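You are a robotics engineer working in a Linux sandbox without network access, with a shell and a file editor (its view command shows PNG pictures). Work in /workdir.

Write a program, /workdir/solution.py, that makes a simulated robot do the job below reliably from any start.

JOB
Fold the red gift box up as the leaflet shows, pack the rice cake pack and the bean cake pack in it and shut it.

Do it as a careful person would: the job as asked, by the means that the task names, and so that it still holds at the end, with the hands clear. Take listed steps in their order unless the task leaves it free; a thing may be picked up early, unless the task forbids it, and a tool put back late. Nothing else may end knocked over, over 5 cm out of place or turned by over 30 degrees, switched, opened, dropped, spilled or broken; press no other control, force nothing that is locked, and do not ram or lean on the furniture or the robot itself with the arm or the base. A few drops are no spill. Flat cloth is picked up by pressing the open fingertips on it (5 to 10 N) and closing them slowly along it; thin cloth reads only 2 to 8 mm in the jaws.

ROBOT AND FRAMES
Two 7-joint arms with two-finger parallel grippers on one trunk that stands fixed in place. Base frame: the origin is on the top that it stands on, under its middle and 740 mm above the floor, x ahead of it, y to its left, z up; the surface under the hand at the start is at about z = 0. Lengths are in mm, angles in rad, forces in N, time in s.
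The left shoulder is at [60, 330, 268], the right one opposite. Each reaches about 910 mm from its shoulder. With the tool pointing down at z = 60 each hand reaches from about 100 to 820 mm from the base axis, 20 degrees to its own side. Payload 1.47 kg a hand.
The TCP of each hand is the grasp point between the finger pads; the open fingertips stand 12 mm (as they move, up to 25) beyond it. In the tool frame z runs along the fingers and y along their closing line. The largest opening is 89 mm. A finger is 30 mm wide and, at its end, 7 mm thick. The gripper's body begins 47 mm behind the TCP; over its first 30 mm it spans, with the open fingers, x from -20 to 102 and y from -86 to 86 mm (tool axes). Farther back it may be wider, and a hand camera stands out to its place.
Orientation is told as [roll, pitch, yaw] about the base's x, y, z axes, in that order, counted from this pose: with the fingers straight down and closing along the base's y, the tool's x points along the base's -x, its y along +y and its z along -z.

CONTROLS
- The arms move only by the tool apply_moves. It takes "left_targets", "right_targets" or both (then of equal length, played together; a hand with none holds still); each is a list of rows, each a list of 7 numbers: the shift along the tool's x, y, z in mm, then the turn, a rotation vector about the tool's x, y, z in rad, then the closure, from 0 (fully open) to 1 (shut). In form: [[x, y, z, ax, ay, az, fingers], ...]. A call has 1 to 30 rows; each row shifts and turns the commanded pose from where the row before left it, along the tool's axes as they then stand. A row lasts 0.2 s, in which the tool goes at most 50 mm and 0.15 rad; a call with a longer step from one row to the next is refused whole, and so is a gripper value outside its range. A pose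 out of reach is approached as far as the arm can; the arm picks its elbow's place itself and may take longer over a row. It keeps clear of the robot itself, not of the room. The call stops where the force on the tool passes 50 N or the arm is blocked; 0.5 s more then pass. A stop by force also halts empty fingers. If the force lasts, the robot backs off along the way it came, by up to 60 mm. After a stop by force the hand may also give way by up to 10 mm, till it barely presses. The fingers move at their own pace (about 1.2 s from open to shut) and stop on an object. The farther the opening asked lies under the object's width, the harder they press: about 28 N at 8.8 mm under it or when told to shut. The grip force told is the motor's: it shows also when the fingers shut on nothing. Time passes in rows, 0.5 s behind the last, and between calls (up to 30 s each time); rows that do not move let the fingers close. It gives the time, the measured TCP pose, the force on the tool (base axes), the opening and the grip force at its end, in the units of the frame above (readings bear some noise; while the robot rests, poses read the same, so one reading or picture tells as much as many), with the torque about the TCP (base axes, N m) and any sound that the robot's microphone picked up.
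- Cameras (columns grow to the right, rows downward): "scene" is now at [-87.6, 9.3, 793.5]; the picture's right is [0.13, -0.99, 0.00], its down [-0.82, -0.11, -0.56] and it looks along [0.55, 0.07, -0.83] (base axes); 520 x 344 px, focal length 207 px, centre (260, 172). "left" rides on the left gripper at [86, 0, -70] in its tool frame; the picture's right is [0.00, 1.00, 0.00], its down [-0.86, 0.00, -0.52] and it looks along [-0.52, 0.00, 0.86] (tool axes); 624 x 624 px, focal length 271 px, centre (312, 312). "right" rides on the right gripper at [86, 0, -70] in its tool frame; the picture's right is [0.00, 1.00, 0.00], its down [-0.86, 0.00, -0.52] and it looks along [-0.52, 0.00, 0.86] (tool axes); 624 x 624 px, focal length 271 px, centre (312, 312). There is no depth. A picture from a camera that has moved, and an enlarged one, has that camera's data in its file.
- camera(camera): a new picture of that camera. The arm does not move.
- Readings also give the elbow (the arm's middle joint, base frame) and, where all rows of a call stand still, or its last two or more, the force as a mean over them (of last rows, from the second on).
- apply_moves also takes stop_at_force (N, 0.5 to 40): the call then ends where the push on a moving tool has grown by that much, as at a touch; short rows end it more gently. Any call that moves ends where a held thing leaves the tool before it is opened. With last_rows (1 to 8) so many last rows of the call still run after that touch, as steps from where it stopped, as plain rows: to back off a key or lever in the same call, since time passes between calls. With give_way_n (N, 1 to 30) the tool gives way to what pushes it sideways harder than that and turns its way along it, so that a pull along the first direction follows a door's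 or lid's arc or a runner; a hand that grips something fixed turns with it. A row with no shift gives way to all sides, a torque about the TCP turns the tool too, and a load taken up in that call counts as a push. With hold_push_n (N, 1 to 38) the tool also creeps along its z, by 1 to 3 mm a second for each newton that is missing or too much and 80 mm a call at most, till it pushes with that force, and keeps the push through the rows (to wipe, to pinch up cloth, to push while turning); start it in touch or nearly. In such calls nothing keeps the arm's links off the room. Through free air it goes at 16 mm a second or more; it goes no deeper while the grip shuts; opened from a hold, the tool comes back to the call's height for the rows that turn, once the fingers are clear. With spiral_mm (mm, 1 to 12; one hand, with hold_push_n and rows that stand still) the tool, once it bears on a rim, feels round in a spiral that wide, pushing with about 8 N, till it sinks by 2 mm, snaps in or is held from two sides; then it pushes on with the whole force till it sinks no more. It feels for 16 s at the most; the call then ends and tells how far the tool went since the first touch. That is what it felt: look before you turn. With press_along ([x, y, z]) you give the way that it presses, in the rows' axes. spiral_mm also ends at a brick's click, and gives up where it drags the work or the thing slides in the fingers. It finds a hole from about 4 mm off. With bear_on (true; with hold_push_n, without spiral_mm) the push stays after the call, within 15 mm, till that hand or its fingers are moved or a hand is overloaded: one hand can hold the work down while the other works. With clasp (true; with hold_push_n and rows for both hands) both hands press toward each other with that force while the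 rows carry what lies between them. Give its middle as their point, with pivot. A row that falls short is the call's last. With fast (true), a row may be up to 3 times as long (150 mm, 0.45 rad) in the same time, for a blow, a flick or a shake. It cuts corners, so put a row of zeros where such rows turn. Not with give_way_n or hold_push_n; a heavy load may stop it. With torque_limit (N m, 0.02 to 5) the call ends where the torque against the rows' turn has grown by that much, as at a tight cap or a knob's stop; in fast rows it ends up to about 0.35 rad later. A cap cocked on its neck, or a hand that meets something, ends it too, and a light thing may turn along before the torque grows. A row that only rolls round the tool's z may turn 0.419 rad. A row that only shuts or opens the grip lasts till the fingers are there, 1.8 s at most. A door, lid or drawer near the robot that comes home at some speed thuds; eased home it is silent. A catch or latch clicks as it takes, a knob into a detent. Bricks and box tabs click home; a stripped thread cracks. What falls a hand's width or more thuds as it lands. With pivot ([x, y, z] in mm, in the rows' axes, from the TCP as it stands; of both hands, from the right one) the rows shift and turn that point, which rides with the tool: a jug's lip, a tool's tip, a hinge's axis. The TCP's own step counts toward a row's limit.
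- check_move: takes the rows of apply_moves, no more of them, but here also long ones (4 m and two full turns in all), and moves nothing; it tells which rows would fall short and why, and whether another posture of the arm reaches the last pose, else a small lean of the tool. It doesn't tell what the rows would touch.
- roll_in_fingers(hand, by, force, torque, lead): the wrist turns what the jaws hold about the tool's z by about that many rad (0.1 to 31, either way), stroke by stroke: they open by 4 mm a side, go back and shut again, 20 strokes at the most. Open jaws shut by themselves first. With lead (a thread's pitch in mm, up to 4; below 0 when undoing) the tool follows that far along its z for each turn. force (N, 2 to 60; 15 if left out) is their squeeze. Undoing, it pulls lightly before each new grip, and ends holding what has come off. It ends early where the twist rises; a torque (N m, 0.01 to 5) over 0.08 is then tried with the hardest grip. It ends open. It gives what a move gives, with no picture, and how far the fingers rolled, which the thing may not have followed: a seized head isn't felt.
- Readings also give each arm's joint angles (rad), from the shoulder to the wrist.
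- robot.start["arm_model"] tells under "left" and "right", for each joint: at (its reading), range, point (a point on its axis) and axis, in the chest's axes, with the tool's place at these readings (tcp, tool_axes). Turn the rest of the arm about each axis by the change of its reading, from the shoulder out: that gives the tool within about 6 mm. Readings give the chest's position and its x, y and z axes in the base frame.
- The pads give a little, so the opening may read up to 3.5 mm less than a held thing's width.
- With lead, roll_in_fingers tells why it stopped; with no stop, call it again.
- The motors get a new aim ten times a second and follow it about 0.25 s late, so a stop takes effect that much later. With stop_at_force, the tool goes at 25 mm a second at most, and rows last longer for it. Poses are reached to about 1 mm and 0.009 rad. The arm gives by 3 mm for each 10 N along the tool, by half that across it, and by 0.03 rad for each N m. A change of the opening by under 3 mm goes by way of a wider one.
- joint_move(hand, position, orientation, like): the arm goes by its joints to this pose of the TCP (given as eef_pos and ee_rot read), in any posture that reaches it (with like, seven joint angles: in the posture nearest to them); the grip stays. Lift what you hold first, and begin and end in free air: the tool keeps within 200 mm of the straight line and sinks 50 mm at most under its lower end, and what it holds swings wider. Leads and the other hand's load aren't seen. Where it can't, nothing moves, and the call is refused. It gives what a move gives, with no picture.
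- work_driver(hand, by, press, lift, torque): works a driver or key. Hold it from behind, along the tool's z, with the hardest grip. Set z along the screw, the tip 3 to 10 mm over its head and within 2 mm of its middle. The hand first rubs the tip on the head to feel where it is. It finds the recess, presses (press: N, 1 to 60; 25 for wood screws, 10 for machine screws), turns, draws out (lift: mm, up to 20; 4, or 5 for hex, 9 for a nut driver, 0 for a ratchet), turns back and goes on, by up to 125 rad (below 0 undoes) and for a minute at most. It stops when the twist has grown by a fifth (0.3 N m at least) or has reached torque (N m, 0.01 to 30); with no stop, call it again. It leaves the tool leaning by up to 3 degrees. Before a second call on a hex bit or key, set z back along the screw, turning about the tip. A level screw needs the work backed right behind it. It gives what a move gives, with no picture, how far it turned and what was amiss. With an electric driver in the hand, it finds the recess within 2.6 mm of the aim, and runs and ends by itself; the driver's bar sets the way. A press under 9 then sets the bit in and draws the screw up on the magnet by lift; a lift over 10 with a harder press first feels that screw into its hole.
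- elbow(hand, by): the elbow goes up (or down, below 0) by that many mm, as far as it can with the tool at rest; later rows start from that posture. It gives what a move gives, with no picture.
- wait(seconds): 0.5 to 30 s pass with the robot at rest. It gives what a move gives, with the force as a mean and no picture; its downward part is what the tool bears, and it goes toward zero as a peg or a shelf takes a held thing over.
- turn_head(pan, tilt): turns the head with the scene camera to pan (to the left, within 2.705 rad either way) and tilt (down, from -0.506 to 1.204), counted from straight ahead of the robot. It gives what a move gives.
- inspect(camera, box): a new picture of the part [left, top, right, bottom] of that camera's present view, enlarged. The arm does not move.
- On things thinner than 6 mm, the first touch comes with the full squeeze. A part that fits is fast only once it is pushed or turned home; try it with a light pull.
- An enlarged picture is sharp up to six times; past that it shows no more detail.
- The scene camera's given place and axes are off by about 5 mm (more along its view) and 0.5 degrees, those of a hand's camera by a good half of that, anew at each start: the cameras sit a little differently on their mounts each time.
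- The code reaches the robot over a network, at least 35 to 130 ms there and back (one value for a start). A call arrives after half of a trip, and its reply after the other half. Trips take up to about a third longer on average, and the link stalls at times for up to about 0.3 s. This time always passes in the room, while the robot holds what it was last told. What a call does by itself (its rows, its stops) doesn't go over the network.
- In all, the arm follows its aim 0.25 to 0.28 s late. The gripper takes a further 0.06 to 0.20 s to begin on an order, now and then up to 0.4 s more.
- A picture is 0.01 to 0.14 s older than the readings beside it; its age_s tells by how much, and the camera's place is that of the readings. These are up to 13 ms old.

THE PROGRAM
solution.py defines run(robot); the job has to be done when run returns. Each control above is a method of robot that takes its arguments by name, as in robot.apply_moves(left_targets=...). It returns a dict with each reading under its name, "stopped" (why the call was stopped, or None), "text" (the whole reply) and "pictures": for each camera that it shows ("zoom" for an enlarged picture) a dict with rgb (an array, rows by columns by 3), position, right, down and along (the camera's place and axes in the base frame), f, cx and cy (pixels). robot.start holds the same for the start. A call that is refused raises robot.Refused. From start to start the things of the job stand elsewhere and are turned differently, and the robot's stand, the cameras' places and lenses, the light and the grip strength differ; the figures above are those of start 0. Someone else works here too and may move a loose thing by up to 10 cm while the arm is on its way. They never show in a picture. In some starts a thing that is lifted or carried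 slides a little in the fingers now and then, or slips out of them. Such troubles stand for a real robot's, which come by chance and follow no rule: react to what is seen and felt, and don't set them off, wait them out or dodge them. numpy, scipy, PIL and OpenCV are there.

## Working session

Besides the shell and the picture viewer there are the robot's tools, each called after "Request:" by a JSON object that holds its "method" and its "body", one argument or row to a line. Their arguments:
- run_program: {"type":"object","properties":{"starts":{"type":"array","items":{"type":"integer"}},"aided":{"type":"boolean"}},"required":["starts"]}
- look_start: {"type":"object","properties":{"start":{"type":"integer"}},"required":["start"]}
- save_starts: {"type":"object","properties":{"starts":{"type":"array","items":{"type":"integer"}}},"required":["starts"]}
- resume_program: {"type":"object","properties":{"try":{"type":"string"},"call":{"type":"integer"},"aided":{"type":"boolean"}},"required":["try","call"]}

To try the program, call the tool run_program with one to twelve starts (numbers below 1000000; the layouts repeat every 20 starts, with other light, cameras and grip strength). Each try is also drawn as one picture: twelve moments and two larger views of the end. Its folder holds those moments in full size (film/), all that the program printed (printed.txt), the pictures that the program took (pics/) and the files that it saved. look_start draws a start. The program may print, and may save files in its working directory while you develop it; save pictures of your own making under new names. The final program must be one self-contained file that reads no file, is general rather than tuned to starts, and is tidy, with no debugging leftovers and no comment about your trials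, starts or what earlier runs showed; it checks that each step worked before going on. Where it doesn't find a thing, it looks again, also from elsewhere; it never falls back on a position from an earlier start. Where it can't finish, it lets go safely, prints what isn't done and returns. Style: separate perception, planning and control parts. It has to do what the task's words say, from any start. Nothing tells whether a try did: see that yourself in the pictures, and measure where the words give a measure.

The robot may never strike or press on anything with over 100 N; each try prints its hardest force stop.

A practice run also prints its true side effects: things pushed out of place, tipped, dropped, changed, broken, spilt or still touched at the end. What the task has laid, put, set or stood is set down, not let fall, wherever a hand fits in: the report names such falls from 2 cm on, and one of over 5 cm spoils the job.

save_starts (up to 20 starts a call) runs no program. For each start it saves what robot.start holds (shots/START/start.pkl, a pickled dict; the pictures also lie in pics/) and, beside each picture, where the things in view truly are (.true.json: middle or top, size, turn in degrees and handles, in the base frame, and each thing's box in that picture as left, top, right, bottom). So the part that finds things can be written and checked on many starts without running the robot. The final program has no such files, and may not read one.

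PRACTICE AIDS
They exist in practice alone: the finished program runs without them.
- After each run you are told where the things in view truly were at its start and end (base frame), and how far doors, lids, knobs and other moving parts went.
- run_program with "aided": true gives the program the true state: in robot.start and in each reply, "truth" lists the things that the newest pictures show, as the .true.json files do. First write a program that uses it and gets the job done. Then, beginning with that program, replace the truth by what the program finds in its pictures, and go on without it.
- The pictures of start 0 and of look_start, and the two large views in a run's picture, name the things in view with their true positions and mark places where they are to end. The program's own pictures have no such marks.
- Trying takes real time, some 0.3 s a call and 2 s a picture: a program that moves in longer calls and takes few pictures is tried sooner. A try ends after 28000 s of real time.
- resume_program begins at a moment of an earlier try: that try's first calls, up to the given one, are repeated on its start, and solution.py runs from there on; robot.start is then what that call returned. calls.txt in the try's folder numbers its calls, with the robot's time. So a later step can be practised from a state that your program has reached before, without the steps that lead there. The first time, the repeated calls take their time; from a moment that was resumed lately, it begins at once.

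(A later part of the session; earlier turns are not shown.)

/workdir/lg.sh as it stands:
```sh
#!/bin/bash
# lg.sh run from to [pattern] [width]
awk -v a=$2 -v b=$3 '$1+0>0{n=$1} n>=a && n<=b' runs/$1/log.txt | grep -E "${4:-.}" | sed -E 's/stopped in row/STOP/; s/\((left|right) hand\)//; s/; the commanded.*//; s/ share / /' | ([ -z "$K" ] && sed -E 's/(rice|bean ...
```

```bash
cd /workdir && cat src/10_geometry.py src/20_box.py src/22_things.py src/40_arm.py src/45_reach.py
```

```text
"""Folds the red gift box as its leaflet shows, packs the two cakes and shuts it.

Card springs back by almost half of a fold, so each panel is bent past its place until it
stands there by itself. One hand holds the box down while the other folds.

Lengths are in mm, angles in degrees, forces in N. The box's frame has its origin under the
middle of the floor, u towards the double front wall, v to the left of that, z up.
"""
import contextlib
import itertools
import re

import cv2
import numpy as np
from scipy import ndimage
from scipy.optimize import least_squares
from scipy.spatial.transform import Rotation

# ======================================================================================
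# Geometry
# ======================================================================================

HANDS = ("left", "right")
SIGN = {"left": 1, "right": -1}
OTHER = {"left": "right", "right": "left"}
UP = np.array([0.0, 0.0, 1.0])


class Unfinished(Exception):
    """A step of the job did not work."""


class OutOfReach(Unfinished):
    """An arm could not get to where it was sent."""


def vec(*parts):
    return np.array(parts, float)


def unit(v):
    return v / np.linalg.norm(v, axis=-1, keepdims=True)


def sin(degrees):
    return np.sin(np.radians(degrees))


def cos(degrees):
    return np.cos(np.radians(degrees))


def wrap(degrees, period=360.0):
    return (degrees + period / 2) % period - period / 2


def heading(degrees):
    return vec(cos(degrees), sin(degrees), 0)


def bearing(v):
    return np.degrees(np.arctan2(v[1], v[0]))


def turn(axis, degrees):
    return cv2.Rodrigues(unit(np.asarray(axis, float)) * np.radians(degrees))[0]


def steps(first, last, most):
    """Even steps of at most `most` from just after `first` up to `last`."""
    return np.linspace(first, last, int(np.ceil(abs(last - first) / most)) + 1)[1:]


def between(keys, parts=4):
    """The first of these tuples, then even steps on through the others."""
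    keys = np.array(keys, float)
    return [keys[0]] + [a + share * (b - a) for a, b in zip(keys, keys[1:]) for share in steps(0, 1, 1 / parts)]


def border(corners, spacing):
    """Points round a polygon on the table, about `spacing` apart, and the outward direction at each."""
    corners = np.c_[np.asarray(corners, float), np.zeros(len(corners))]
    sense = np.sign(np.cross(corners, np.roll(corners, -1, axis=0))[:, 2].sum())
    points, outward = [], []
    for a, b in zip(corners, np.roll(corners, -1, axis=0)):
        count = max(1, round(np.linalg.norm(b - a) / spacing))
        points += [a + (i + 0.5) / count * (b - a) for i in range(count)]
        outward += [sense * unit(np.cross(b - a, UP))] * count
    return np.array(points), np.array(outward)


def rectangle(half):
    return half[:2] * np.array([(1, 1), (-1, 1), (-1, -1), (1, -1)])


class Frame:
    """A place and a heading on the table."""

    def __init__(self, x, y, yaw):
        self.origin, self.yaw = vec(x, y, 0), float(yaw)
        self.axes = turn(UP, yaw)

    def world(self, points):
        return self.origin + np.asarray(points, float) @ self.axes.T

    def local(self, points):
        return (np.asarray(points, float) - self.origin) @ self.axes

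    def shifted(self, u, v, yaw=0.0):
        return Frame(*self.world([u, v, 0])[:2], self.yaw + yaw)

    def distance(self, half, points):
        """Of points on the table from a rectangle round this place; below 0 inside it."""
        beyond = np.abs((points[..., :2] - self.origin[:2]) @ self.axes[:2, :2]) - half[:2]
        return np.linalg.norm(np.maximum(beyond, 0), axis=-1) + np.minimum(beyond.max(axis=-1), 0)

    def is_near(self, other, distance, angle):
        return np.linalg.norm(other.origin - self.origin) < distance and abs(wrap(other.yaw - self.yaw)) < angle

    def way_to(self, goal, parts=10):
        ends = (*self.origin[:2], self.yaw), (*goal.origin[:2], self.yaw + wrap(goal.yaw - self.yaw))
        return [Frame(*place) for place in between(ends, parts)[1:]]



# ======================================================================================
# The box
# ======================================================================================

CARD = 3.0
HALF_LENGTH, HALF_WIDTH, WALL = 64.0, 86.3, 61.0
EAR_HINGE = 60.5
U, V = vec(1, 0, 0), vec(0, 1, 0)


class Panel:
    """A stiff piece of the blank, as it lies flat. `out` points from its crease to its free edge."""

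    def __init__(self, parent, hinge, out, outline):
        self.parent, self.hinge, self.out = parent, vec(*hinge, CARD / 2), vec(*out, 0)
        self.outline = np.array(outline, float)
        self.length = float(np.max((self.outline - self.hinge[:2]) @ self.out[:2]))

    def mirrored(self):
        return Panel(self.parent.replace("left", "right"), self.hinge[:2] * (1, -1),
                     self.out[:2] * (1, -1), self.outline[::-1] * (1, -1))

    def outside(self, angle, distance):
        """The point of the outer face at `distance` from the crease, when folded by `angle`."""
        along, normal = cos(angle) * self.out + sin(angle) * UP, sin(angle) * self.out - cos(angle) * UP
        return self.hinge + distance * along + CARD / 2 * normal


def both_halves(half):
    return half + [(u, -v) for u, v in reversed(half)]


# The floor and the back wall share a crease, and each of them is measured against the table.
PANELS = {
    "floor": Panel("", (-64, 0), (1, 0), both_halves([(64, 86.3), (-64, 86.3)])),
    "front wall": Panel("floor", (64, 0), (1, 0), both_halves([(125.4, 87.5), (64, 87.5)])),
    "wall top": Panel("front wall", (125.4, 0), (1, 0), both_halves([(132.4, 83.3), (125.4, 83.3)])),
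    "inner wall": Panel("wall top", (132.4, 0), (1, 0), both_halves(
        [(189.8, 29), (192.8, 32), (192.8, 62.3), (189.8, 65.3), (189.8, 80.2), (132.4, 83.3)])),
    "back wall": Panel("", (-64, 0), (-1, 0), both_halves([(-64, 86.2), (-125, 86.2)])),
    "lid": Panel("back wall", (-125, 0), (-1, 0), both_halves([(-125, 82), (-243.5, 82)])),
    "flap": Panel("lid", (-243.5, -12), (-1, 0), both_halves([(-243.5, 77), (-296, 65)])),
    "left side": Panel("floor", (0, 86.3), (0, 1), [(60.5, 86.3), (60.5, 146.8), (-60.5, 146.8), (-60.5, 86.3)]),
    "left front ear": Panel("left side", (60.5, 117), (1, 0),
                            [(60.5, 89.4), (120, 89.4), (120, 134.8), (100, 144.8), (60.5, 144.8)]),
    "left back ear": Panel("left side", (-60.5, 117), (-1, 0),
                           [(-60.5, 144.8), (-100.5, 144.8), (-120.5, 134.8), (-120.5, 89.4), (-60.5, 89.4)]),
    "left wing": Panel("lid", (-201, 82), (0, 1), [(-130, 82), (-133, 94), (-142.8, 106.2), (-152.8, 114.6),
                                                   (-169.5, 124.8), (-189.5, 134.3), (-216.3, 134.3), (-236.7, 82)]),
}
PANELS.update({name.replace("left", "right"): panel.mirrored() for name, panel in PANELS.items() if "left" in name})
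FLAT = dict.fromkeys(PANELS, 0.0)


def placements(folds):
    """For each panel, the turn and the shift that take it from the flat blank to its folded place."""
    placed = {"": (np.eye(3), np.zeros(3))}
    for name, panel in PANELS.items():
        axes, origin = placed[panel.parent]
        folded = axes @ turn((panel.out[1], -panel.out[0], 0), folds.get(name, 0.0))
        placed[name] = folded, origin + (axes - folded) @ panel.hinge
    return placed


def folded_point(name, folds, point):
    axes, origin = placements(folds)[name]
    return origin + axes @ point

# ======================================================================================
# The other things
# ======================================================================================

CAKES, PACK = ("rice", "bean"), vec(100, 48, 18)
BOARD_HALF, BOARD_TOP = vec(85, 110), 8.0
LEAFLET_HALF, LEAFLET_TOP = vec(210, 96.5), vec(0, -52, 265)


class Room:
    """The packs' board, the table's left edge, and the leaflet, which stands right of the box and leans away."""

    def __init__(self, leaflet, board, edge):
        self.leaflet, self.board, self.edge = leaflet, board, edge
        self.ridge = leaflet.shifted(*LEAFLET_TOP[:2])

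    def from_board(self, points):
        return self.board.distance(BOARD_HALF, points)

    def from_leaflet(self, points):
        return self.leaflet.distance(LEAFLET_HALF, points)



# ======================================================================================
# Planning: the arms
# ======================================================================================

WIDE = 89.0
SHOULDERS = {"left": vec(60, 330, 267), "right": vec(60, -330, 267)}


def finger_reach(opening):
    """How far the fingertips stand beyond the TCP; they swing on links."""
    return np.sqrt(55.0 ** 2 - (opening / 2 - 9) ** 2) - 29.9


class Pose:
    """The TCP's place, the tool's axes and the opening of one hand."""

    def __init__(self, place, axes, opening):
        self.place, self.axes, self.opening = np.asarray(place, float), axes, float(opening)

    def moved(self, shift):
        return Pose(self.place + shift, self.axes, self.opening)

    def opened(self, opening):
        return Pose(self.place, self.axes, opening)

    def tip(self, towards=None):
        """The middle between the fingertips, or the pad's edge on the side `towards`."""
        side = 0 if towards is None else np.sign(self.axes[:, 1] @ towards)
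        return self.place + self.axes @ vec(0, side * self.opening / 2, finger_reach(self.opening))


def hand_pose(frame, tip, camera, opening=0.0, lean=(0, 0), pad=None):
    """The pose that has the fingertips at `tip`, all given in `frame`.

    camera: the bearing of the hand's camera from the fingers. lean: how far the hand leans
    towards u and v. pad: the side of the finger whose pad's edge is meant, if not the middle.
    """
    axes = turn(UP, camera) @ np.diag([1.0, -1.0, -1.0])
    amount = np.hypot(lean[0], lean[1])
    if amount > 0:
        axes = turn(vec(-lean[1], lean[0], 0), amount) @ axes
    pose = Pose(np.zeros(3), frame.axes @ axes, opening)
    return pose.moved(frame.world(tip) - pose.tip(None if pad is None else frame.axes @ pad))


def touch_pose(frame, point, normal, camera, lean=(0, 0)):
    """The pose in which the shut fingers just touch a face at `point`."""
    pose, normal = hand_pose(frame, point, camera, 0, lean), frame.axes @ normal
    return pose.moved(np.abs(normal @ pose.axes[:, :2]) @ (13.5, 5.5) * normal)


class ArmModel:
    """Forward and inverse kinematics of one arm."""

    def __init__(self, model, chest):
        self.rest = np.array(model["at"])
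        # Clear of the joints' ends, and with the wrist not flipped over.
        self.low = np.maximum(np.array(model["range"])[:, 0] + 0.05, (-9, -9, -9, -9, -2, 0.05, -9))
        self.high = np.minimum(np.array(model["range"])[:, 1] - 0.05, (9, 9, 9, 9, 2, 9, 9))
        self.points = np.array(model["point"] + [model["tcp"]]) + chest
        self.joint_axes = unit(np.array(model["axis"]))
        self.tool_axes = np.array(model["tool_axes"]).T

    def forward(self, angles):
        """The places of the seven joints and the TCP, and the tool's axes."""
        rotation, places = np.eye(3), [self.points[0]]
        for i, change in enumerate(angles - self.rest):
            rotation = rotation @ cv2.Rodrigues(self.joint_axes[i] * change)[0]
            places.append(places[-1] + rotation @ (self.points[i + 1] - self.points[i]))
        return np.array(places), rotation @ self.tool_axes

    def solve(self, pose, seed, wishes):
        """Joint angles for `pose` that keep `wishes(angles, places)` small, and how badly they miss."""
        def misses(angles):
            places, axes = self.forward(angles)
            return np.concatenate([places[7] - pose.place, 200 * (axes - pose.axes).ravel(), wishes(angles, places)])
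        fit = least_squares(misses, np.clip(seed, self.low + 0.01, self.high - 0.01), bounds=(self.low, self.high), max_nfev=60, ftol=1e-4)
        return fit.x, fit.cost

    def posture(self, pose, swing):
        """Joint angles for `pose` with the elbow swung about `swing` to the left, and little twist in the arm."""
        line = unit(pose.place - 247 * pose.axes[:, 2] - self.points[0])
        left = unit(np.cross(UP, line))
        wanted = cos(swing) * np.cross(line, left) + sin(swing) * left

        def wishes(angles, places):
            elbow = places[3] - places[0]
            return np.append(30 * (unit(elbow - (elbow @ line) * line) - wanted), (8 * angles[2], 2 * angles[4]))
        upright = vec(0, 0, 0, 2.2, 0, 1.0, 0)
        upright[0] = np.radians(wrap(bearing(line) - bearing(self.forward(upright)[0][5] - self.points[0])))
        seeds = [upright + (swing / 50, -abs(swing) / 80, -swing / 50, 0, 0, 0, roll) for roll in (-1.5, 1.5)]
        return min((self.solve(pose, seed, wishes) for seed in seeds), key=lambda fit: fit[1])[0]

    def swing(self, angles):
        """How far the elbow is swung to the left of upright."""
        places = self.forward(angles)[0] - self.points[0]
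        left = unit(np.cross(UP, places[5]))
        return np.degrees(np.arctan2(places[3] @ left, places[3] @ np.cross(unit(places[5]), left)))

    def legs(self, first, last, splits=3):
        """Postures up to `last` such that the tool neither sinks nor strays between them."""
        middle = (first + last) / 2
        (a, a_axes), (b, b_axes), (m, m_axes) = (self.forward(angles) for angles in (first, last, middle))
        place, down = (a[7] + b[7]) / 2, unit(a_axes[:, 2] + b_axes[:, 2])
        if not splits or (place[2] - m[7, 2] < 10 and np.linalg.norm(place - m[7]) < 45):
            return [last]
        axes = Rotation.from_rotvec(np.cross(m_axes[:, 2], down)).as_matrix() @ m_axes
        between, _ = self.solve(Pose(place, axes, 0), middle, lambda angles, _: 3 * (angles - middle))
        return self.legs(first, between, splits - 1) + self.legs(between, last, splits - 1)



# ======================================================================================
# Planning: reach
# ======================================================================================

LONGEST, UPPER_ARM, FOREARM = 636.0, 297.7, 351.2
OVER_RIDGE = 82.0


def to_wrist(hand, place, fingers):
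    """The line from the shoulder to the wrist, for one or many places of the TCP and directions of the fingers."""
    back = SHOULDERS[hand] - place + 247 * fingers
    return 76 * unit(back - np.sum(back * fingers, axis=-1, keepdims=True) * fingers) - back


def stretch(hand, pose):
    return np.linalg.norm(to_wrist(hand, pose.place, pose.axes[:, 2]))


def within_reach(hand, pose):
    """A pose in free air, drawn level towards the shoulder if it is too far away."""
    arm = to_wrist(hand, pose.place, pose.axes[:, 2])
    return pose.moved(-max(0.0, np.hypot(*arm[:2]) - np.sqrt(LONGEST ** 2 - arm[2] ** 2)) * heading(bearing(arm)))


def over_ridge(hand, place, fingers, room):
    """How far the middle line of the arm, with its elbow up, stays from the leaflet's top edge."""
    arm = to_wrist(hand, place, fingers)
    length, line = np.linalg.norm(arm, axis=-1, keepdims=True), unit(arm)
    along = np.minimum((UPPER_ARM ** 2 + length ** 2 - FOREARM ** 2) / (2 * length), UPPER_ARM)
    elbow = along * line + np.sqrt(UPPER_ARM ** 2 - along ** 2) * unit(UP - line[..., 2:] * line)
    points = SHOULDERS[hand] + np.array(between([0 * arm, elbow, arm], 12))
    return np.hypot(room.ridge.distance(LEAFLET_HALF * (1, 0), points), points[..., 2] - LEAFLET_TOP[2]).min(axis=0)


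def can_reach(hand, pose, room, spare=0.0):
    return (stretch(hand, pose) < LONGEST - spare
            and over_ridge(hand, pose.place, pose.axes[:, 2], room) > OVER_RIDGE + spare / 3)


def leaflet_gate(room, first, last, height):
    """The pose that takes a hand over the leaflet between these two, or None if they are on one side of it."""
    behind, before = sorted((room.ridge.local(pose.place) for pose in (first, last)), key=lambda place: place[1])
    if behind[1] < 80 < before[1]:
        return hand_pose(room.ridge, ((2 * behind[0] + before[0]) / 3, 110, height), 0)
    return None
```

```bash
cd /workdir && cat src/47_grasp.py src/50_folds.py src/55_place.py src/60_control.py src/90_run.py
```

```text
# ======================================================================================
# Planning: grasps
# ======================================================================================

class Grasp:
    """How a hand holds a pack, whose frame points away from the robot."""

    def __init__(self, hand, offset, lean, roll):
        self.hand, self.offset, self.lean, self.roll = hand, offset, lean, roll

    def pose(self, pack, bottom, opening):
        pose = hand_pose(pack, (-self.offset, 0, bottom + 3), 0, PACK[1], (-self.lean, self.roll))
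        return pose.moved(np.abs(pose.axes[2, :2]) @ (13, 32) * UP).opened(opening)

    def place_in(self, box):
        """The pack's place: well behind the flap's way, and so that a leaning hand clears the side."""
        return box.shifted(-9, 0, -90 * SIGN[self.hand]).shifted(0.7 * self.offset, 0)


def facing_away(hand, pack):
    outward = bearing(pack.origin - SHOULDERS[hand])
    return Frame(*pack.origin[:2], outward + wrap(pack.yaw - outward, 180))


def plan_grasp(pack, bottom, room, spare=0.0):
    """The most upright and central grasp within reach, or None."""
    def cost(grasp):
        pose = grasp.pose(facing_away(grasp.hand, pack), bottom, PACK[1])
        if not can_reach(grasp.hand, pose, room, spare):
            return np.inf
        strain = max(0.0, stretch(grasp.hand, pose) - 615)
        return grasp.lean + grasp.offset + 3 * abs(grasp.roll) + strain + 40 * (grasp.hand == "right")
    best = min((Grasp(hand, offset, lean, roll) for hand in HANDS for offset in (0, 10, 20)
                for lean in range(0, 41, 5) for roll in (0, 4, -4, 7, -7)), key=cost)
    return best if np.isfinite(cost(best)) else None


def pack_border(pack):
    return pack.world(border(rectangle(PACK / 2), 12)[0])


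def plan_tow(pack, bottom, room, others):
    """The hand, the pack's frame before and after, and the hand's pose on it, for the least tow into reach; or None."""
    def towing(place):
        return dragging(place.shifted(0, 3), bottom + PACK[2], -90, 60, 43)

    def is_free(place):
        rim = pack_border(place)
        return (can_reach(hand, towing(place), room) and all(other.distance(PACK / 2, rim).min() > 10 for other in others)
                and (bottom == 0 or room.board.distance(BOARD_HALF + (-10, 15), rim).max() < 0))
    hand = min(HANDS, key=lambda hand: np.linalg.norm(pack.origin - SHOULDERS[hand]))
    across = bearing(SHOULDERS[hand] - pack.origin) - 90
    pack = Frame(*pack.origin[:2], across + wrap(pack.yaw - across, 180))
    for move in sorted(itertools.product((0, -15, 15), range(0, 161, 20), range(-75, 76, 15)), key=np.linalg.norm):
        goal = pack.shifted(*move)
        grasp = all(map(is_free, [pack] + pack.way_to(goal, 3))) and plan_grasp(goal, bottom, room, spare=10)
        if grasp and not grasp.roll:
            return hand, pack, goal, towing
    return None


def packing_order(packs, room):
    """As the task names them, but of packs that must be towed the nearer one first."""
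    return sorted(packs, key=lambda name: 0 if plan_grasp(packs[name], BOARD_TOP, room) else np.linalg.norm(packs[name].origin))


def lets_lid_shut(box, pack):
    u, v, _ = box.local(pack_border(pack)).T
    return u.min() > -62 and u.max() < 30 and np.abs(v).max() < 76


def looking_at(hand, place):
    """A pose within reach from which the hand's camera sees this place."""
    way = (place.origin - SHOULDERS[hand])[:2]
    beyond = max(0.0, np.linalg.norm(way) - 600)
    return hand_pose(Frame(*place.origin[:2], bearing(way)), (-beyond, 0, 190), 0, WIDE, (-min(beyond / 5, 45), 0))



# ======================================================================================
# Planning: the folds
# ======================================================================================

class Hold:
    """Where the left hand's shut fingers hold the box down; the right hand does it in the mirror."""

    def __init__(self, point, camera, lean, push, swing):
        self.point, self.camera, self.lean, self.push, self.swing = vec(*point), camera, vec(*lean), vec(*push), swing

    def pose(self, box, hand):
        side = SIGN[hand]
        point = self.point * (1, side, 1)
        pose = hand_pose(box, point, off_wrist_stop(hand, box, point, side * self.camera), 0, self.lean * (1, side))
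        return pose.moved(np.abs(pose.axes[2, :2]) @ (13, 4) * UP)


ON_FLOOR = Hold((0, 50, CARD), 75, (0, 10), push=(0, 0, -19), swing=15)
ON_LID = Hold((-174, 18, CARD), 80, (0, 22), push=(0, 0, -21), swing=55)
ON_RIM = Hold((70.5, 48, 53), 0, (30, 10), push=(-3, 0, -20), swing=50)


def off_wrist_stop(hand, box, point, camera, margin=14.0):
    """The camera's bearing, kept from pointing at the arm's own shoulder: the wrist's range ends there."""
    off = wrap(camera + box.yaw - bearing(SHOULDERS[hand] - box.world(point)))
    return camera - off + np.copysign(max(abs(off), margin), off)


def dragging(thing, top, camera, opening, lean=0.0):
    """The open fingertips on the top of a thing, the hand leaning to its left."""
    return hand_pose(thing, (0, 0, top + 13 * sin(lean)), camera, opening, (0, lean))


def dragging_blank(box):
    return dragging(box.shifted(-20, -30), CARD, -90, 84, 25)


def gripping_side(box, hand, u=0.0, camera=0.0, tilt=0.0):
    """The fingers round a side of the tray, which is tipped back by `tilt`."""
    edge = folded_point("floor", {"floor": tilt}, (u + 0.6 * tilt, SIGN[hand] * HALF_WIDTH, WALL))
    return hand_pose(box, edge - (36 - tilt / 5) * UP, camera)


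def at_edge(box, panel, camera, opening, gap, z):
    """The outer finger's pad, `gap` beyond the free edge of a panel that lies flat."""
    tip = panel.hinge * (1, 1, 0) + (panel.length + gap) * panel.out + z * UP
    return hand_pose(box, tip, camera, opening, 5 * panel.out, panel.out)


def pushing_panel(box, panel, camera, angle):
    """The outer finger's pad against a panel that is folded by `angle`."""
    depth, opening, lean = (np.interp(angle, (20, 60, 120, 170), values)
                            for values in ((17, 11, 11, 11), (55, 55, 27, 27), (5, 5, 20, 28)))
    tip = panel.outside(angle, panel.length) - depth * UP if angle < 90 else panel.outside(angle, panel.length - depth)
    return hand_pose(box, tip, camera, opening, lean * panel.out, panel.out)


def ear_ways(box, hand, end, gap):
    """The way that sweeps an ear in and pinches it to `gap` from its side, and the way out again.

    end: 1 for the front ear, -1 for the back ear. The ear is pushed low, or its side would give instead.
    """
    side = SIGN[hand]

    def at(beyond, inside, opening=0.0, z=18.0, lean=12.0):
        tip = (end * (EAR_HINGE + beyond + 15), side * (HALF_WIDTH - inside), z)
        off_shoulder = 20 * np.clip(beyond / 40, 0, 1) if (hand, end) == ("left", -1) else 0
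        return hand_pose(box, tip, 0, opening, (off_shoulder, side * lean), pad=-side * V)
    return ([at(40, -32), at(40, 12), at(27, 31), at(10, 40), at(10, 41, 25), at(10, 42, 50), at(8, 42, 50),
             at(-28, 38, 46), at(-40, 29, 36, lean=8), at(-40, 24, 26, lean=3), at(-40, gap, gap + 2, lean=3)],
            [at(-38, 29, 36, lean=8), at(-28, 38, 46), at(14, 42, 50), at(14, 30, 50, z=95)])


def inner_wall(wall=0.0, v=-10.0):
    """The inner wall and the wall top as one panel, at the end of a front wall that is folded by `wall`."""
    panel = Panel("front wall", (129, v), (1, 0), [(189.8, 0)])
    panel.hinge = folded_point("front wall", {"front wall": wall}, panel.hinge)
    return panel


def across_corner(box, corner, slant, opening, lean):
    """The fingers turned by `slant` from the front wall. corner: that of the inner pad which is nearest to it."""
    across = heading(slant)
    return hand_pose(box, corner + 15 * heading(slant + 90), slant + 90, opening, lean * across, pad=-across)


def raising_strokes(box, is_rolled):
    """The poses and the pace of each stroke that raises the front wall: by its far edge, unless that is rolled in."""
    def pushing(wall, bend):
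        panel, angle = inner_wall(wall, 42 * wall / 90), wall + bend
        tip = panel.outside(angle, WALL) - 12 * UP if angle < 90 else panel.outside(angle, WALL - 12)
        return across_corner(box, tip + 24 * U, 45, 82 * wall / 90, 22)

    def behind(wall, above=0):
        return across_corner(box, (25 + WALL * cos(wall), 24, 19 + WALL * sin(wall) + above), 45, 82, 22)
    if is_rolled:
        return [([behind(38, 70)], {}), ([behind(38), *map(behind, steps(38, 90, 7.5))], {"stride": 12})]
    return [([pushing(0, 15).moved(100 * UP), pushing(0, 15).moved(box.axes @ (6 * U))], {"stride": 20}),
            ([pushing(0, bend) for bend in steps(15, 50, 7)], {}),
            ([pushing(wall, 50) for wall in steps(0, 90, 7.5)], {}),
            ([across_corner(box, corner, 45, 82, 22) for corner in [(28, 43, 96), (25, 42, 82)]], {"stride": 8})]


def rolling_strokes(box):
    """The poses and the pace of each stroke that rolls the inner wall over the ears and pinches it to them.

    The fingers first stand across the left corner, so that the outer one keeps the left side upright.
    """
    def pinching(u, z, slant, lean=0.0, v=36.0):
        span = vec(HALF_LENGTH + CARD / 2 - u, 87.5 - v, 0) @ heading(slant) - 0.5
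        return across_corner(box, vec(u, v, z), slant, span / cos(lean), lean)
    return [
        *[([pinching(u, z, 45, lean)], {"stride": 8, "twist": 0.07})
          for u, z, lean in [(22, 80, 22), (22, 68, 18), (23, 58, 12), (25, 51, 6), (27, 46, 0)]],
        ([pinching(27, 46, slant) for slant in (29, 20, 13, 6.5, 0)], {}),
        *[([pinching(u, z, 0, v=44)], {"stride": 8}) for u, z in [(33, 41), (39, 37), (45, 35), (51, 34), (57, 34)]],
    ]


def on_wall_top(box, z):
    return hand_pose(box, (56, -68, z), 180, 0, (0, -8))


def tipping_tray(box, angle, gap=0.0):
    """The shut fingers against the front wall of the tray, tipped back by `angle`."""
    pose = hand_pose(box, folded_point("floor", {"floor": angle}, (HALF_LENGTH + 8.5 + gap, 30, 44)), 90, 0, (25, 5))
    return pose.moved(4 * pose.axes[:, 2])


def laying_tray(box, angle):
    """The shut fingers on the left side's top edge of the tray, tipped back by `angle`."""
    return hand_pose(box, folded_point("floor", {"floor": angle}, (30, HALF_WIDTH, 64)), 90)


LID_GUIDES = [(48, 40), (50, 80), (52, 104), (55, 119), (63, 119), (68, 115), (73, 110)]


def on_lid(wall, lid, along):
    return folded_point("lid", {"back wall": wall, "lid": lid}, (PANELS["lid"].hinge[0] - along, -32, 0))


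def straddling_lid(box, lid, flap):
    """One finger on the lid and the other on the flap, when they are folded by these angles."""
    folds = {"back wall": 90, "lid": lid, "flap": flap}
    rear = on_lid(90, lid, 66)
    chord = folded_point("flap", folds, (PANELS["flap"].hinge[0] - 33, -32, 0)) - rear
    return hand_pose(box, rear, 90, np.linalg.norm(chord), (-bearing(chord[::2]), 0), pad=-U)


def pushing_lid(box, wall, lid, along, lean, camera):
    """The shut fingers behind the lid: with their tips on it, or with their side on its edge while it leans back."""
    if wall + lid + lean > 95:
        point, normal = on_lid(wall, lid, along), -vec(sin(wall + lid), 0, cos(wall + lid))
    else:
        point = on_lid(wall, lid, PANELS["lid"].length) + 18 * vec(sin(lean), 0, -cos(lean))
        normal = -vec(cos(lean), 0, sin(lean))
    return touch_pose(box, point, normal, camera, (-lean, 0))


def lid_strokes(box, wall, lid):
    """The poses and the pace of each stroke that shuts the box, whose back wall and lid stand at these angles.

    The shut fingers push the lid over from behind, near its crease if that is bent already. Then they
    open: one goes on pushing the lid, the other bends the flap in behind the front wall.
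    """
    if lid < 20:
        raising = [(wall - 13, 0, 100, 15), (max(wall, 45), 0, 100, 15), (70, 2, 100, 15), (88, 6, 100, 20)]
    else:
        raising = [(wall - 13, lid, 20, 20), (70, lid, 20, 20), (90, lid, 20, 20), (90, lid, 60, 25)]
    keys = [(*key, 180) for key in raising] + [(90, max(lid, 30), 100, 30, 150), (90, 50, 102, 40, 90)]
    pushes = [pushing_lid(box, *key) for key in between(keys)]
    return [
        ([pushes[0].moved(box.axes @ (-15 * U))], {}),
        *[(pushes[first:first + 4], {}) for first in range(0, len(pushes), 4)],
        ([pushes[-1].opened(78)], {}),
        ([straddling_lid(box, *key) for key in between(LID_GUIDES)], {}),
        ([straddling_lid(box, *key) for key in [(74, 80), (75, 40), (77, 0)]], {"stride": 6}),
        *[([straddling_lid(box, angle, -15)], {"stride": 4}) for angle in (82, 87, 91)],
    ]
# ======================================================================================
# Planning: a place to work
# ======================================================================================

NEAREST, FARTHEST = 220.0, {"left": 590.0, "right": 650.0, "floor": 475.0}
MAST = vec(0, 0)
POSTS, POST_RADIUS = [MAST, SHOULDERS["left"][:2], SHOULDERS["right"][:2]], 62.0


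class Needs:
    """The room that a step needs.

    panels: those that lie on the table. left, right: where each hand goes down.
    outermost: gives the right hand's pose in which its arm comes lowest over the leaflet.
    """

    def __init__(self, panels, left, right, outermost):
        corners = np.float32(np.concatenate([PANELS[name].outline for name in panels]))
        self.card = cv2.approxPolyDP(cv2.convexHull(corners), 2, True)[:, 0]
        self.hands, self.outermost = {"left": left, "right": right}, outermost(Frame(0, 0, 0))

    def unmet(self, room, centres, yaws):
        """How much is lacking, for a box at each of these places."""
        def placed(points):
            (u, v), c, s = np.asarray(points, float).T, cos(yaws)[:, None], sin(yaws)[:, None]
            return centres[:, None] + np.stack([c * u - s * v, s * u + c * v], axis=-1)

        def lack(distances, wanted):
            return np.maximum(wanted - distances.min(axis=1), 0) ** 2

        def from_edge(points):
            return (room.edge.origin[:2] - points) @ room.edge.axes[:2, 1]

        rim, outward = (placed(part[:, :2]) for part in border(self.card, 30))
        card = np.concatenate([placed(self.card), rim], axis=1)
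        cost = lack(from_edge(card), -10) + 10 * lack(room.from_board(card), 20) + 10 * lack(room.from_leaflet(card), 15)
        for post in POSTS:
            from_post = np.sum((post - rim) * (outward - centres[:, None]), axis=-1).max(axis=1, keepdims=True)
            cost += 5 * lack(from_post, POST_RADIUS + 3)
        for hand, points in self.hands.items():
            fingers = placed(points)
            reach = np.linalg.norm(fingers - SHOULDERS[hand][:2], axis=-1)
            cost += 10 * lack(room.from_board(fingers), 25) + 5 * lack(from_edge(fingers), 20)
            cost += lack(room.from_leaflet(fingers), 50) + 0.3 * lack(np.linalg.norm(fingers - MAST, axis=-1), 210)
            cost += 0.3 * lack(reach, NEAREST) + lack(-reach, -FARTHEST[hand])
        ends = self.outermost.place, self.outermost.tip()
        place, tip = (np.c_[placed([end[:2]])[:, 0], np.full(len(yaws), end[2])] for end in ends)
        return cost + 3 * lack(over_ridge("right", place, unit(tip - place), room)[:, None], OVER_RIDGE + 12)

    def are_met(self, room, box, slack):
        return self.unmet(room, box.origin[None, :2], vec(box.yaw))[0] < slack

    def best_place(self, room):
        """Between the leaflet and the table's edge, short of the board, and handy for both arms."""
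        leaflet = room.leaflet
        along, across, yaw = (grid.ravel() for grid in np.meshgrid(
            np.arange(130, 600, 6.0), np.arange(205, 336, 6.0), np.arange(-24, 25, 3.0)))
        centres = leaflet.world(np.c_[leaflet.local(np.zeros(3))[0] + along, across, 0 * along])[:, :2]
        awkward = 0.03 * (across - 290) ** 2 + 0.5 * yaw ** 2 + 0.002 * (along - 420) ** 2
        awkward += np.maximum(np.linalg.norm(centres - SHOULDERS["left"][:2], axis=1) - FARTHEST["floor"], 0) ** 2
        best = np.argmin(awkward + self.unmet(room, centres, leaflet.yaw + yaw))
        return Frame(*centres[best], leaflet.yaw + yaw[best])


LID_PART = ["floor", "lid", "flap", "left wing", "right wing"]
FOR_LEFT_SIDE = Needs(["floor"], [(0, 147)], [(0, -50)], lambda box: ON_FLOOR.pose(box, "right"))
FOR_RIGHT_SIDE = Needs([name for name in PANELS if "left" not in name] + ["left wing"], [(0, 130)],
                       [(0, -147), (115, -130), (-115, -130)], lambda box: ear_ways(box, "right", 1, 19)[0][3])
FOR_LEFT_EARS = Needs(LID_PART + ["inner wall"], [(115, 130), (-75, 110)], [(0, -50)],
                      lambda box: ON_FLOOR.pose(box, "right"))
FOR_FRONT_WALL = Needs(LID_PART + ["inner wall"], [(200, -30), (200, 10), (0, 110)], [(-30, -120), (56, -68)],
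                       lambda box: on_wall_top(box, 64))
FOR_WINGS = Needs(LID_PART, [(-203, 134), (-203, 60)], [(-203, -134), (-296, -20), (-203, -40)],
                  lambda box: ON_LID.pose(box, "right"))
FOR_LID = Needs(["floor", "lid"], [(-260, -32), (90, 50)], [(45, -32), (-240, -32)],
                lambda box: straddling_lid(box, *LID_GUIDES[-1]))

# ======================================================================================
# Control
# ======================================================================================

def rows_along(poses):
    return [[*map(float, last.axes.T @ (pose.place - last.place)),
             *map(float, Rotation.from_matrix(last.axes.T @ pose.axes).as_rotvec()), 1 - pose.opening / WIDE]
            for last, pose in zip(poses, poses[1:])]


class Arms:
    """Drives both hands through absolute poses and keeps the newest readings."""

    def __init__(self, robot):
        self.robot, self.reading = robot, robot.start
        chest = np.array(robot.start["chest position"])
        self.models = {hand: ArmModel(robot.start["arm_model"][hand], chest) for hand in HANDS}
        self.aim = {hand: self.pose(hand) for hand in HANDS}
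        self.clicked, self.carrying, self.bearing = False, None, None

    def pose(self, hand):
        axes = Rotation.from_euler("xyz", self.reading[hand + "_ee_rot"]).as_matrix() @ np.diag([-1.0, 1.0, -1.0])
        return Pose(self.reading[hand + "_eef_pos"], axes, np.clip(self.reading[hand + "_opening"], 0, WIDE))

    def force(self, hand):
        return np.array(self.reading[hand + "_contact_force"])

    def joints(self, hand):
        return np.array(self.reading[hand + "_joint angles"])

    def grips(self, hand):
        """Whether something keeps the fingers from closing as far as they were told."""
        return self.pose(hand).opening > self.aim[hand].opening + 1.5

    def note(self, reading):
        self.reading = reading
        self.clicked |= "click" in reading["text"]

    def take_stop(self):
        """After a stop, both hands go on from where they are."""
        self.aim = {hand: self.pose(hand).opened(self.aim[hand].opening) for hand in HANDS}

    def wait(self, seconds):
        self.note(self.robot.wait(seconds=seconds))

    def way(self, hand, poses, stride=40.0, twist=0.14):
        """The poses row by row on straight lines through these, by at most stride and twist a row."""
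        way, last = [], self.aim[hand]
        for pose in poses:
            shift = pose.place - last.place
            swing = Rotation.from_matrix(last.axes.T @ pose.axes).as_rotvec()
            count = max(1, int(np.ceil(max(np.linalg.norm(shift) / stride, np.linalg.norm(swing) / twist))))
            way += [Pose(last.place + share * shift, last.axes @ Rotation.from_rotvec(share * swing).as_matrix(),
                         pose.opening) for share in np.arange(1, count + 1) / count]
            last = pose
        return way

    def follow(self, ways):
        """Plays the ways of one or both hands together."""
        while any(ways.values()):
            count = min(30, max(map(len, ways.values())))
            rows = {hand + "_targets": rows_along([self.aim[hand]] + (way + way[-1:] * count)[:count])
                    for hand, way in ways.items() if way}
            if ways.get(self.bearing):
                self.bearing = None
            self.note(self.robot.apply_moves(**rows))
            stop = self.reading["stopped"] or ("out of reach" if "out of reach" in self.reading["text"] else "")
            row = re.search(r"in row (\d+)", stop)
            done = int(row.group(1)) if row else count
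            for hand, way in ways.items():
                self.aim[hand] = ([self.aim[hand]] + way[:done])[-1]
            ways = {hand: ways.get(hand, [])[done:] for hand in HANDS}
            if stop:
                meant = self.aim
                self.take_stop()
                if stop == "out of reach":
                    raise OutOfReach("a pose is out of reach")
                if self.carrying or "left the tool" not in stop:
                    raise Unfinished(f"a move was cut short: {stop}")
                # Card that only touched both fingers counts as held, and its going is no loss.
                self.follow({hand: self.way(hand, [meant[hand]], stride=6) for hand in HANDS if hand != self.bearing})

    def move(self, hand, *poses, **pace):
        self.follow({hand: self.way(hand, poses, **pace)})
        # The right arm arches over the leaflet, and its elbow drifts sideways as the hand tilts.
        if hand == "right" and self.models[hand].swing(self.joints(hand)) < -18:
            self.note(self.robot.elbow(hand=hand, by=150))

    def press(self, hand, push, slack=3.0):
        """Edges on until the hand pushes with about this force, and by at most `slack` across it."""
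        way = unit(push)
        for _ in range(14):
            error = push + self.force(hand)
            missing = error @ way
            across = error - missing * way
            if missing < 1.5 and np.linalg.norm(across) < slack:
                return
            ahead = np.clip(missing / 3.6, 0.8, 2.5) if missing > 1 else 0
            self.move(hand, self.aim[hand].moved(ahead * way + 0.2 * across))
        if missing > 4:
            raise Unfinished(f"the {hand} hand met nothing to press on")

    def bear(self, hand, push):
        """Has the hand keep up this push until it is moved again."""
        aim = self.aim[hand]
        self.note(self.robot.apply_moves(**{hand + "_targets": rows_along([aim] * 3)}, hold_push_n=float(np.linalg.norm(push)),
                                         press_along=(unit(push) @ aim.axes).tolist(), bear_on=True))
        self.bearing = hand

    def lower(self, hand, depth):
        """Goes down by at most `depth`, until the hand or its load touches."""
        way = self.way(hand, [self.aim[hand].moved(-depth * UP)], stride=max(4.0, depth / 29))
        self.note(self.robot.apply_moves(**{hand + "_targets": rows_along([self.aim[hand]] + way)}, stop_at_force=3))
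        self.aim[hand] = way[-1]
        if self.reading["stopped"]:
            self.take_stop()

    def grip(self, hand, opening):
        self.move(hand, self.aim[hand].opened(opening))

    def swing_to(self, hand, pose, swing):
        """Goes to a pose in free air by the joints, which also sets the elbow's place."""
        model, opening = self.models[hand], self.aim[hand].opening
        legs = model.legs(self.joints(hand), model.posture(pose, swing))
        stops = [Pose(places[7], axes, opening) for places, axes in map(model.forward, legs[:-1])]
        for angles, stop in zip(legs, stops + [pose.opened(opening)]):
            rotation = Rotation.from_matrix(stop.axes @ np.diag([-1.0, 1.0, -1.0])).as_euler("xyz")
            try:
                self.note(self.robot.joint_move(hand=hand, position=stop.place.tolist(),
                                                orientation=rotation.tolist(), like=angles.tolist()))
            except self.robot.Refused:
                self.move(hand, stop)
            self.aim[hand] = stop
            if self.reading["stopped"]:
                self.take_stop()
                raise Unfinished(f"a move was cut short: {self.reading['stopped']}")



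def run(robot):
    job = Job(Arms(robot), Eyes(robot))
    steps_left = job.steps()
    try:
        while steps_left:
            steps_left[0][1]()
            del steps_left[0]
        print("The box is folded, packed and shut.")
    except (Unfinished, robot.Refused) as failure:
        with contextlib.suppress(robot.Refused):
            job.back_off()
        print(f"Stopped, as {failure}. Not done: {', '.join(name for name, _ in steps_left)}.")
```

```bash
cd /workdir && ./lg.sh 055_start34 560 612 . 220
```

```text
560 696 hover L 374,99,196 w0 F0,0,0 o0 e-10 
561 697 hover L 382,46,174 w0 F0,0,0 o0 e-5 
562 699 hover L 389,-7,152 w0 F0,-1,1 o0 e30 
563 701 hover L 388,-7,151 w58 F0,1,1 o0 e30 
PACK bean left err 0,-1,0 sure 1.00
STEP 7 564 shutting the lid
565 703 hover R 315,-146,224 w0 F0,0,-1 o0 e0 c133u 
566 704 rise L 389,-7,219 w58 F0,0,0 o0 e29 
REFUSED joint_move it found no way there; nothing moved [429.8140802100612, -14.623261435063903, 218.5971919443367]
567 706 hover L 430,-14,218 w58 F0,1,0 o0 e32 
568 708 hover L 472,-22,219 w58 F1,0,0 o0 e47 
569 710 hover L 472,-22,218 w0 F0,0,0 o0 e47 
LOOK err -1.6,0.8,1.0  0.65 
573 712 hold L 488,-36,92 w0 F1,0,1 o0 e45 
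574 713 hold L 487,-36,82 w0 F1,0,7 o0 e48 
575 714 press L 487,-36,82 w0 F0,0,12 o0 e48 
576 715 press L 487,-36,82 w0 F0,0,16 o0 e48 
577 716 press L 487,-36,82 w0 F1,2,18 o0 e48 
578 716 press L 487,-35,82 w0 F2,0,18 o0 e48 
579 717 press L 487,-35,82 w0 F2,-1,19 o0 e48 
580 718 bear L 487,-36,82 w0 F2,-2,20 o0 e48 
LOOK err -1.2,0.6,1.0  0.63 
REFUSED joint_move it found no way there; nothing moved [190.48472344835557, 150.4432744476921, 221.50880494199663]
584 722 hover R 241,30,222 w0 F0,1,0 o20 e76 c133u  right hand out of reach, approached as far as the arm can: row 14 (row 14: the arm would meet the robot's body; short by 4.0 mm and 0.035 rad)
TROUBLE a pose is out of reach
585 726 rise L 469,-21,207 w0 F1,1,0 o0 e45 box=392,-13,2,y-46,t0  
LOOK err -1.1,1.3,0.3 back wall 37/37 lid 0/0 flap 49/50 0.52 
589 730 rise R 241,30,226 w0 F0,0,0 o0 e76 c133u 
590 731 hover R 277,-57,226 w0 F-1,0,0 o0 e33 c133u 
591 733 hover R 313,-145,224 w0 F0,0,-1 o0 e0 c133u 
592 734 hover L 472,-22,218 w0 F-1,0,0 o0 e45 
LOOK err -1.6,0.8,0.4  0.65 
596 736 hold L 486,-35,92 w0 F0,1,0 o0 e46 
597 738 hold L 486,-34,82 w0 F1,0,7 o0 e46 
598 738 press L 487,-34,82 w0 F0,1,10 o0 e46 
599 739 press L 487,-35,82 w0 F0,1,13 o0 e46 
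600 740 press L 487,-34,82 w0 F1,-1,16 o0 e46 
601 741 press L 487,-34,82 w0 F1,-1,19 o0 e46 
602 742 bear L 487,-34,81 w0 F0,0,20 o0 e46 
LOOK err -1.2,0.6,0.4  0.62 
REFUSED joint_move it found no way there; nothing moved [188.0766909715216, 150.35670676560852, 221.00978881102262]
606 746 hover R 238,32,221 w0 F1,1,0 o19 e77 c133u  right hand out of reach, approached as far as the arm can: row 14 (row 14: the arm would meet the robot's body; short by 3.0 mm and 0.035 rad)
TROUBLE a pose is out of reach
607 749 rise L 469,-21,206 w0 F0,0,0 o0 e43 iw=93 box=392,-12,2,y-46,t0  
LOOK err -1.3,0.9,0.7 back wall 37/37 lid -0/-0 flap 49/50 0.49 
611 754 rise R 239,32,226 w0 F0,0,0 o0 e77 c133u 
612 755 hover R 276,-57,225 w0 F0,-1,1 o0 e34 c133u 
```

```bash
cd /workdir && cat src/dev.py | head -100
```

```text
# ---------------- dev harness
import pickle
np.set_printoptions(suppress=True,linewidth=200,precision=1)
NM={'left side':'sR','right side':'sL','left front ear':'feR','right front ear':'feL','left back ear':'beR','right back ear':'beL','front wall':'fw','wall top':'wt','inner wall':'iw','back wall':'bw','lid':'lid','left lid wing':'wR','right lid wing':'wL','lid flap':'fl'}
class Spy:
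    def __init__(s,robot):
        s.r=robot; s.n=0; s.T={}; s.last={}; s.Refused=robot.Refused; s.log=open('log.txt','w'); s.pics=[]
        s.start=robot.start; s.take(robot.start)
        if 'arm_model' not in s.start or 'left_eef_pos' not in s.start:
            s.start=dict(s.wait(seconds=.5)); s.start['arm_model']=ARM_MODEL
    def take(s,r):
        for t in r.get('truth') or []: s.T[t['name']]=t
    def state(s):
        d={NM[n[13:]]:int(round(t['now'])) for n,t in s.T.items() if n[13:] in NM}
        b=s.T.get('red gift box')
        if b: d['box']='%d,%d,%d,y%d,t%d'%(*b['centre'],b['yaw']-90,b['tilt'])
        for n in('rice','bean','leaflet','bamboo board'):
            b=s.T.get(n+' cake pack') or s.T.get(n)
            if b: d[n]='%d,%d,%d,y%d,t%d'%(*b['centre'],b['yaw'],b['tilt'])
        return d
    def arm(s,r,h):
        m=ArmModel(ARM_MODEL[h],vec(0,0,268)); a=np.array(r[h+'_joint angles']); o='e%d'%m.swing(a); l=s.T.get('leaflet')
        if l and h=='right':
            P=m.forward(a)[0]; pts=np.concatenate([np.linspace(P[i],P[j],20) for i,j in((0,3),(3,5),(5,6),(6,7))])
            q=Frame(*l['centre'][:2],l['yaw']).local(pts)-[0,52,265]; q[:,0]=np.maximum(abs(q[:,0])-210,0); c=np.linalg.norm(q,axis=1)
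            o+=' c%d%s'%(c.min(),'ufww'[c.argmin()//20])
        return o
    def say(s,*a): print(*a,file=s.log,flush=True)
    def __getattr__(s,name):
        def f(**kw):
            import sys
            try: r=getattr(s.r,name)(**kw)
            except s.Refused as e: s.say('REFUSED',name,e,kw.get('position')); raise
            s.n+=1; s.take(r)
            fr=sys._getframe(1); st=[]
            while fr and fr.f_code.co_name!='run':
                st.append(fr.f_code.co_name); fr=fr.f_back
            st=[x for x in st if x not in('move','follow','wait','grip','swing_to','<listcomp>')]
            h=kw.get('hand') or ('left' if 'left_targets' in kw else 'right' if 'right_targets' in kw else s.__dict__.get('h','left')); s.h=h
            d=s.state(); ch=' '.join(f'{k}={v}' for k,v in d.items() if s.last.get(k,0)!=v); s.last=d
            if 'time' in r:
                ex=[l[:230] for l in r['text'].split('\n') if not l.startswith(('time','left_','right_','chest','head','left joints','right joints'))]
                s.say(s.n,'%.0f'%r['time'],st[0] if st else '',h[0].upper(),'%d,%d,%d'%tuple(np.round(r[h+'_eef_pos'])),'w%.0f'%r[h+'_opening'],'F%d,%d,%d'%tuple(np.round(r[h+'_contact_force'])),'o%d'%r[OTHER[h]+'_contact_force'][2],s.arm(r,h),ch,*ex)
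            else:
                ch and s.say(s.n,name,kw.get('camera'),ch)
                for p in r['pictures'].values():
                    q=dict(p); q['rgb']=cv2.imencode('.jpg',p['rgb'],[1,97,cv2.IMWRITE_JPEG_SAMPLING_FACTOR,cv2.IMWRITE_JPEG_SAMPLING_FACTOR_444])[1]
                    with open('pics.pkl','ab') as o: pickle.dump(dict(n=s.n,cam=kw.get('camera'),pic=q,truth=dict(s.T),meta=s.__dict__.get('meta'),stack=st,reading=s.__dict__.get('rd')),o)
            if 'time' in r: s.rd={k:v for k,v in r.items() if k not in('pictures','truth','text')}
            return r
        return f
TN={n:'red gift box '+(n.replace('left','#').replace('right','left').replace('#','right').replace('wing','lid wing').replace('flap','lid flap')) for n in PANELS if n!='floor'}
def true_box(T):
    b=T['red gift box']; f={n:T[t]['now'] if t in T else 0. for n,t in TN.items()}; f['floor']=float(b['tilt']); f['back wall']-=b['tilt']
    yaw=wrap(b['yaw']-90); c=np.array(b['centre'])+(64-64*cos(b['tilt']))*heading(yaw)
    return Frame(c[0],c[1],yaw),f
class DevEyes(Eyes):
    def find_box(s,box,folds,changed=(),reach=112):
        s.robot.meta=dict(box=(*box.origin[:2],box.yaw),folds=dict(folds),changed=changed,errors=dict(s.errors),unsure=dict(s.unsure))
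        r=Eyes.find_box(s,box,folds,changed,reach); o='LOOK '
        if r and 'red gift box' in s.robot.T:
            tb,tf=true_box(s.robot.T); o+='err %.1f,%.1f,%.1f '%(*tb.local(r[0].origin)[:2],wrap(r[0].yaw-tb.yaw))+' '.join('%s %.0f/%.0f'%(n,r[1][n],tf[n]) for n in changed)
        elif r: o+='%.1f,%.1f,%.1f '%(*r[0].origin[:2],r[0].yaw)+' '.join('%s %.0f'%(n,r[1][n]) for n in changed)
        s.robot.say(o,'share %.2f'%LAST[0],'' if r else 'NOT SEEN'); return r
    def find_pack(s,name,near,reach,bottom,hand=None):
        s.robot.meta=dict(name=name,near=(*near.origin[:2],near.yaw),reach=reach,bottom=bottom(near),errors=dict(s.errors))
        r=Eyes.find_pack(s,name,near,reach,bottom,hand); t=s.robot.T.get(name+' cake pack')
        s.robot.say('PACK',name,hand,'NOT SEEN' if not r else 'err %.0f,%.0f,%.0f'%(*(r.origin[:2]-t['centre'][:2]),wrap(r.yaw-t['yaw'],180)) if t else '%.0f,%.0f,%.0f'%(*r.origin[:2],r.yaw),'sure %.2f'%LAST[0]); return r
    def calibrate(s,pictures,box):
        r=Eyes.calibrate(s,pictures,box); s.robot.say('CALIB',r,np.round(100*np.array(LAST[:len(pictures)])),*s.errors.values()); return r
LAST=[0]
def _keep(f,k):
    def g(*a): r=f(*a); LAST.insert(0,k(r)); return r
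    return g
share_seen=_keep(share_seen,lambda r:r); see_pack=_keep(see_pack,lambda r:r[1])
def run(robot):
    spy=Spy(robot); arms=Arms(spy); eyes=DevEyes(spy); job=Job(arms,eyes); notes=[]
    def note(e,*a): Exception.__init__(e,*a); notes.append('%d:%s'%(spy.n,str(e)[-60:])); spy.say('TROUBLE',e)
    Unfinished.__init__=note
    def steps(first=0,last=8):
        for i,(n,f) in list(enumerate(job.steps()))[first:last]:
            spy.say('STEP',i,spy.n,n)
            if job.box: print(i,spy.n,repr(dump(job)),file=open('states.txt','a'),flush=True)
            f()
    try:
        body(spy,arms,eyes,job,steps); print('DONE',end=' ')
    except (Unfinished,robot.Refused) as e:
        print('FAILED',end=' '); spy.say('FAILED',e); job.back_off()
    print(spy.n,*notes[:4])
def dump(job):
    F=lambda f:[float(x) for x in(*f.origin[:2],f.yaw)]
    return dict(box=F(job.box),place=F(job.place),room=[F(f) for f in(job.room.leaflet,job.room.board,job.room.edge)],folds={k:float(v) for k,v in job.folds.items()},errors={k:v.tolist() for k,v in job.eyes.errors.items()},
      aim={h:(p.place.tolist(),p.axes.tolist(),p.opening) for h,p in job.arms.aim.items()},holding=job.holding and (job.holding[0],[ON_FLOOR,ON_LID,ON_RIM].index(job.holding[1])),packed=list(job.packed))
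def load(job,d):
    job.box=Frame(*d['box']); job.place=Frame(*d.get('place',d['box'])); job.room=Room(*[Frame(*f) for f in d['room']]); job.folds=d['folds']; job.eyes.errors={k:np.array(v) for k,v in d['errors'].items()}; job.eyes.unsure=dict.fromkeys(CAMERAS,.1)
    job.arms.aim={h:Pose(p,np.array(a),o) for h,(p,a,o) in d['aim'].items()}; job.holding=d['holding'] and (d['holding'][0],[ON_FLOOR,ON_LID,ON_RIM][d['holding'][1]]); job.packed=d['packed']; job.eyes.scene=job.eyes.take('scene')
```

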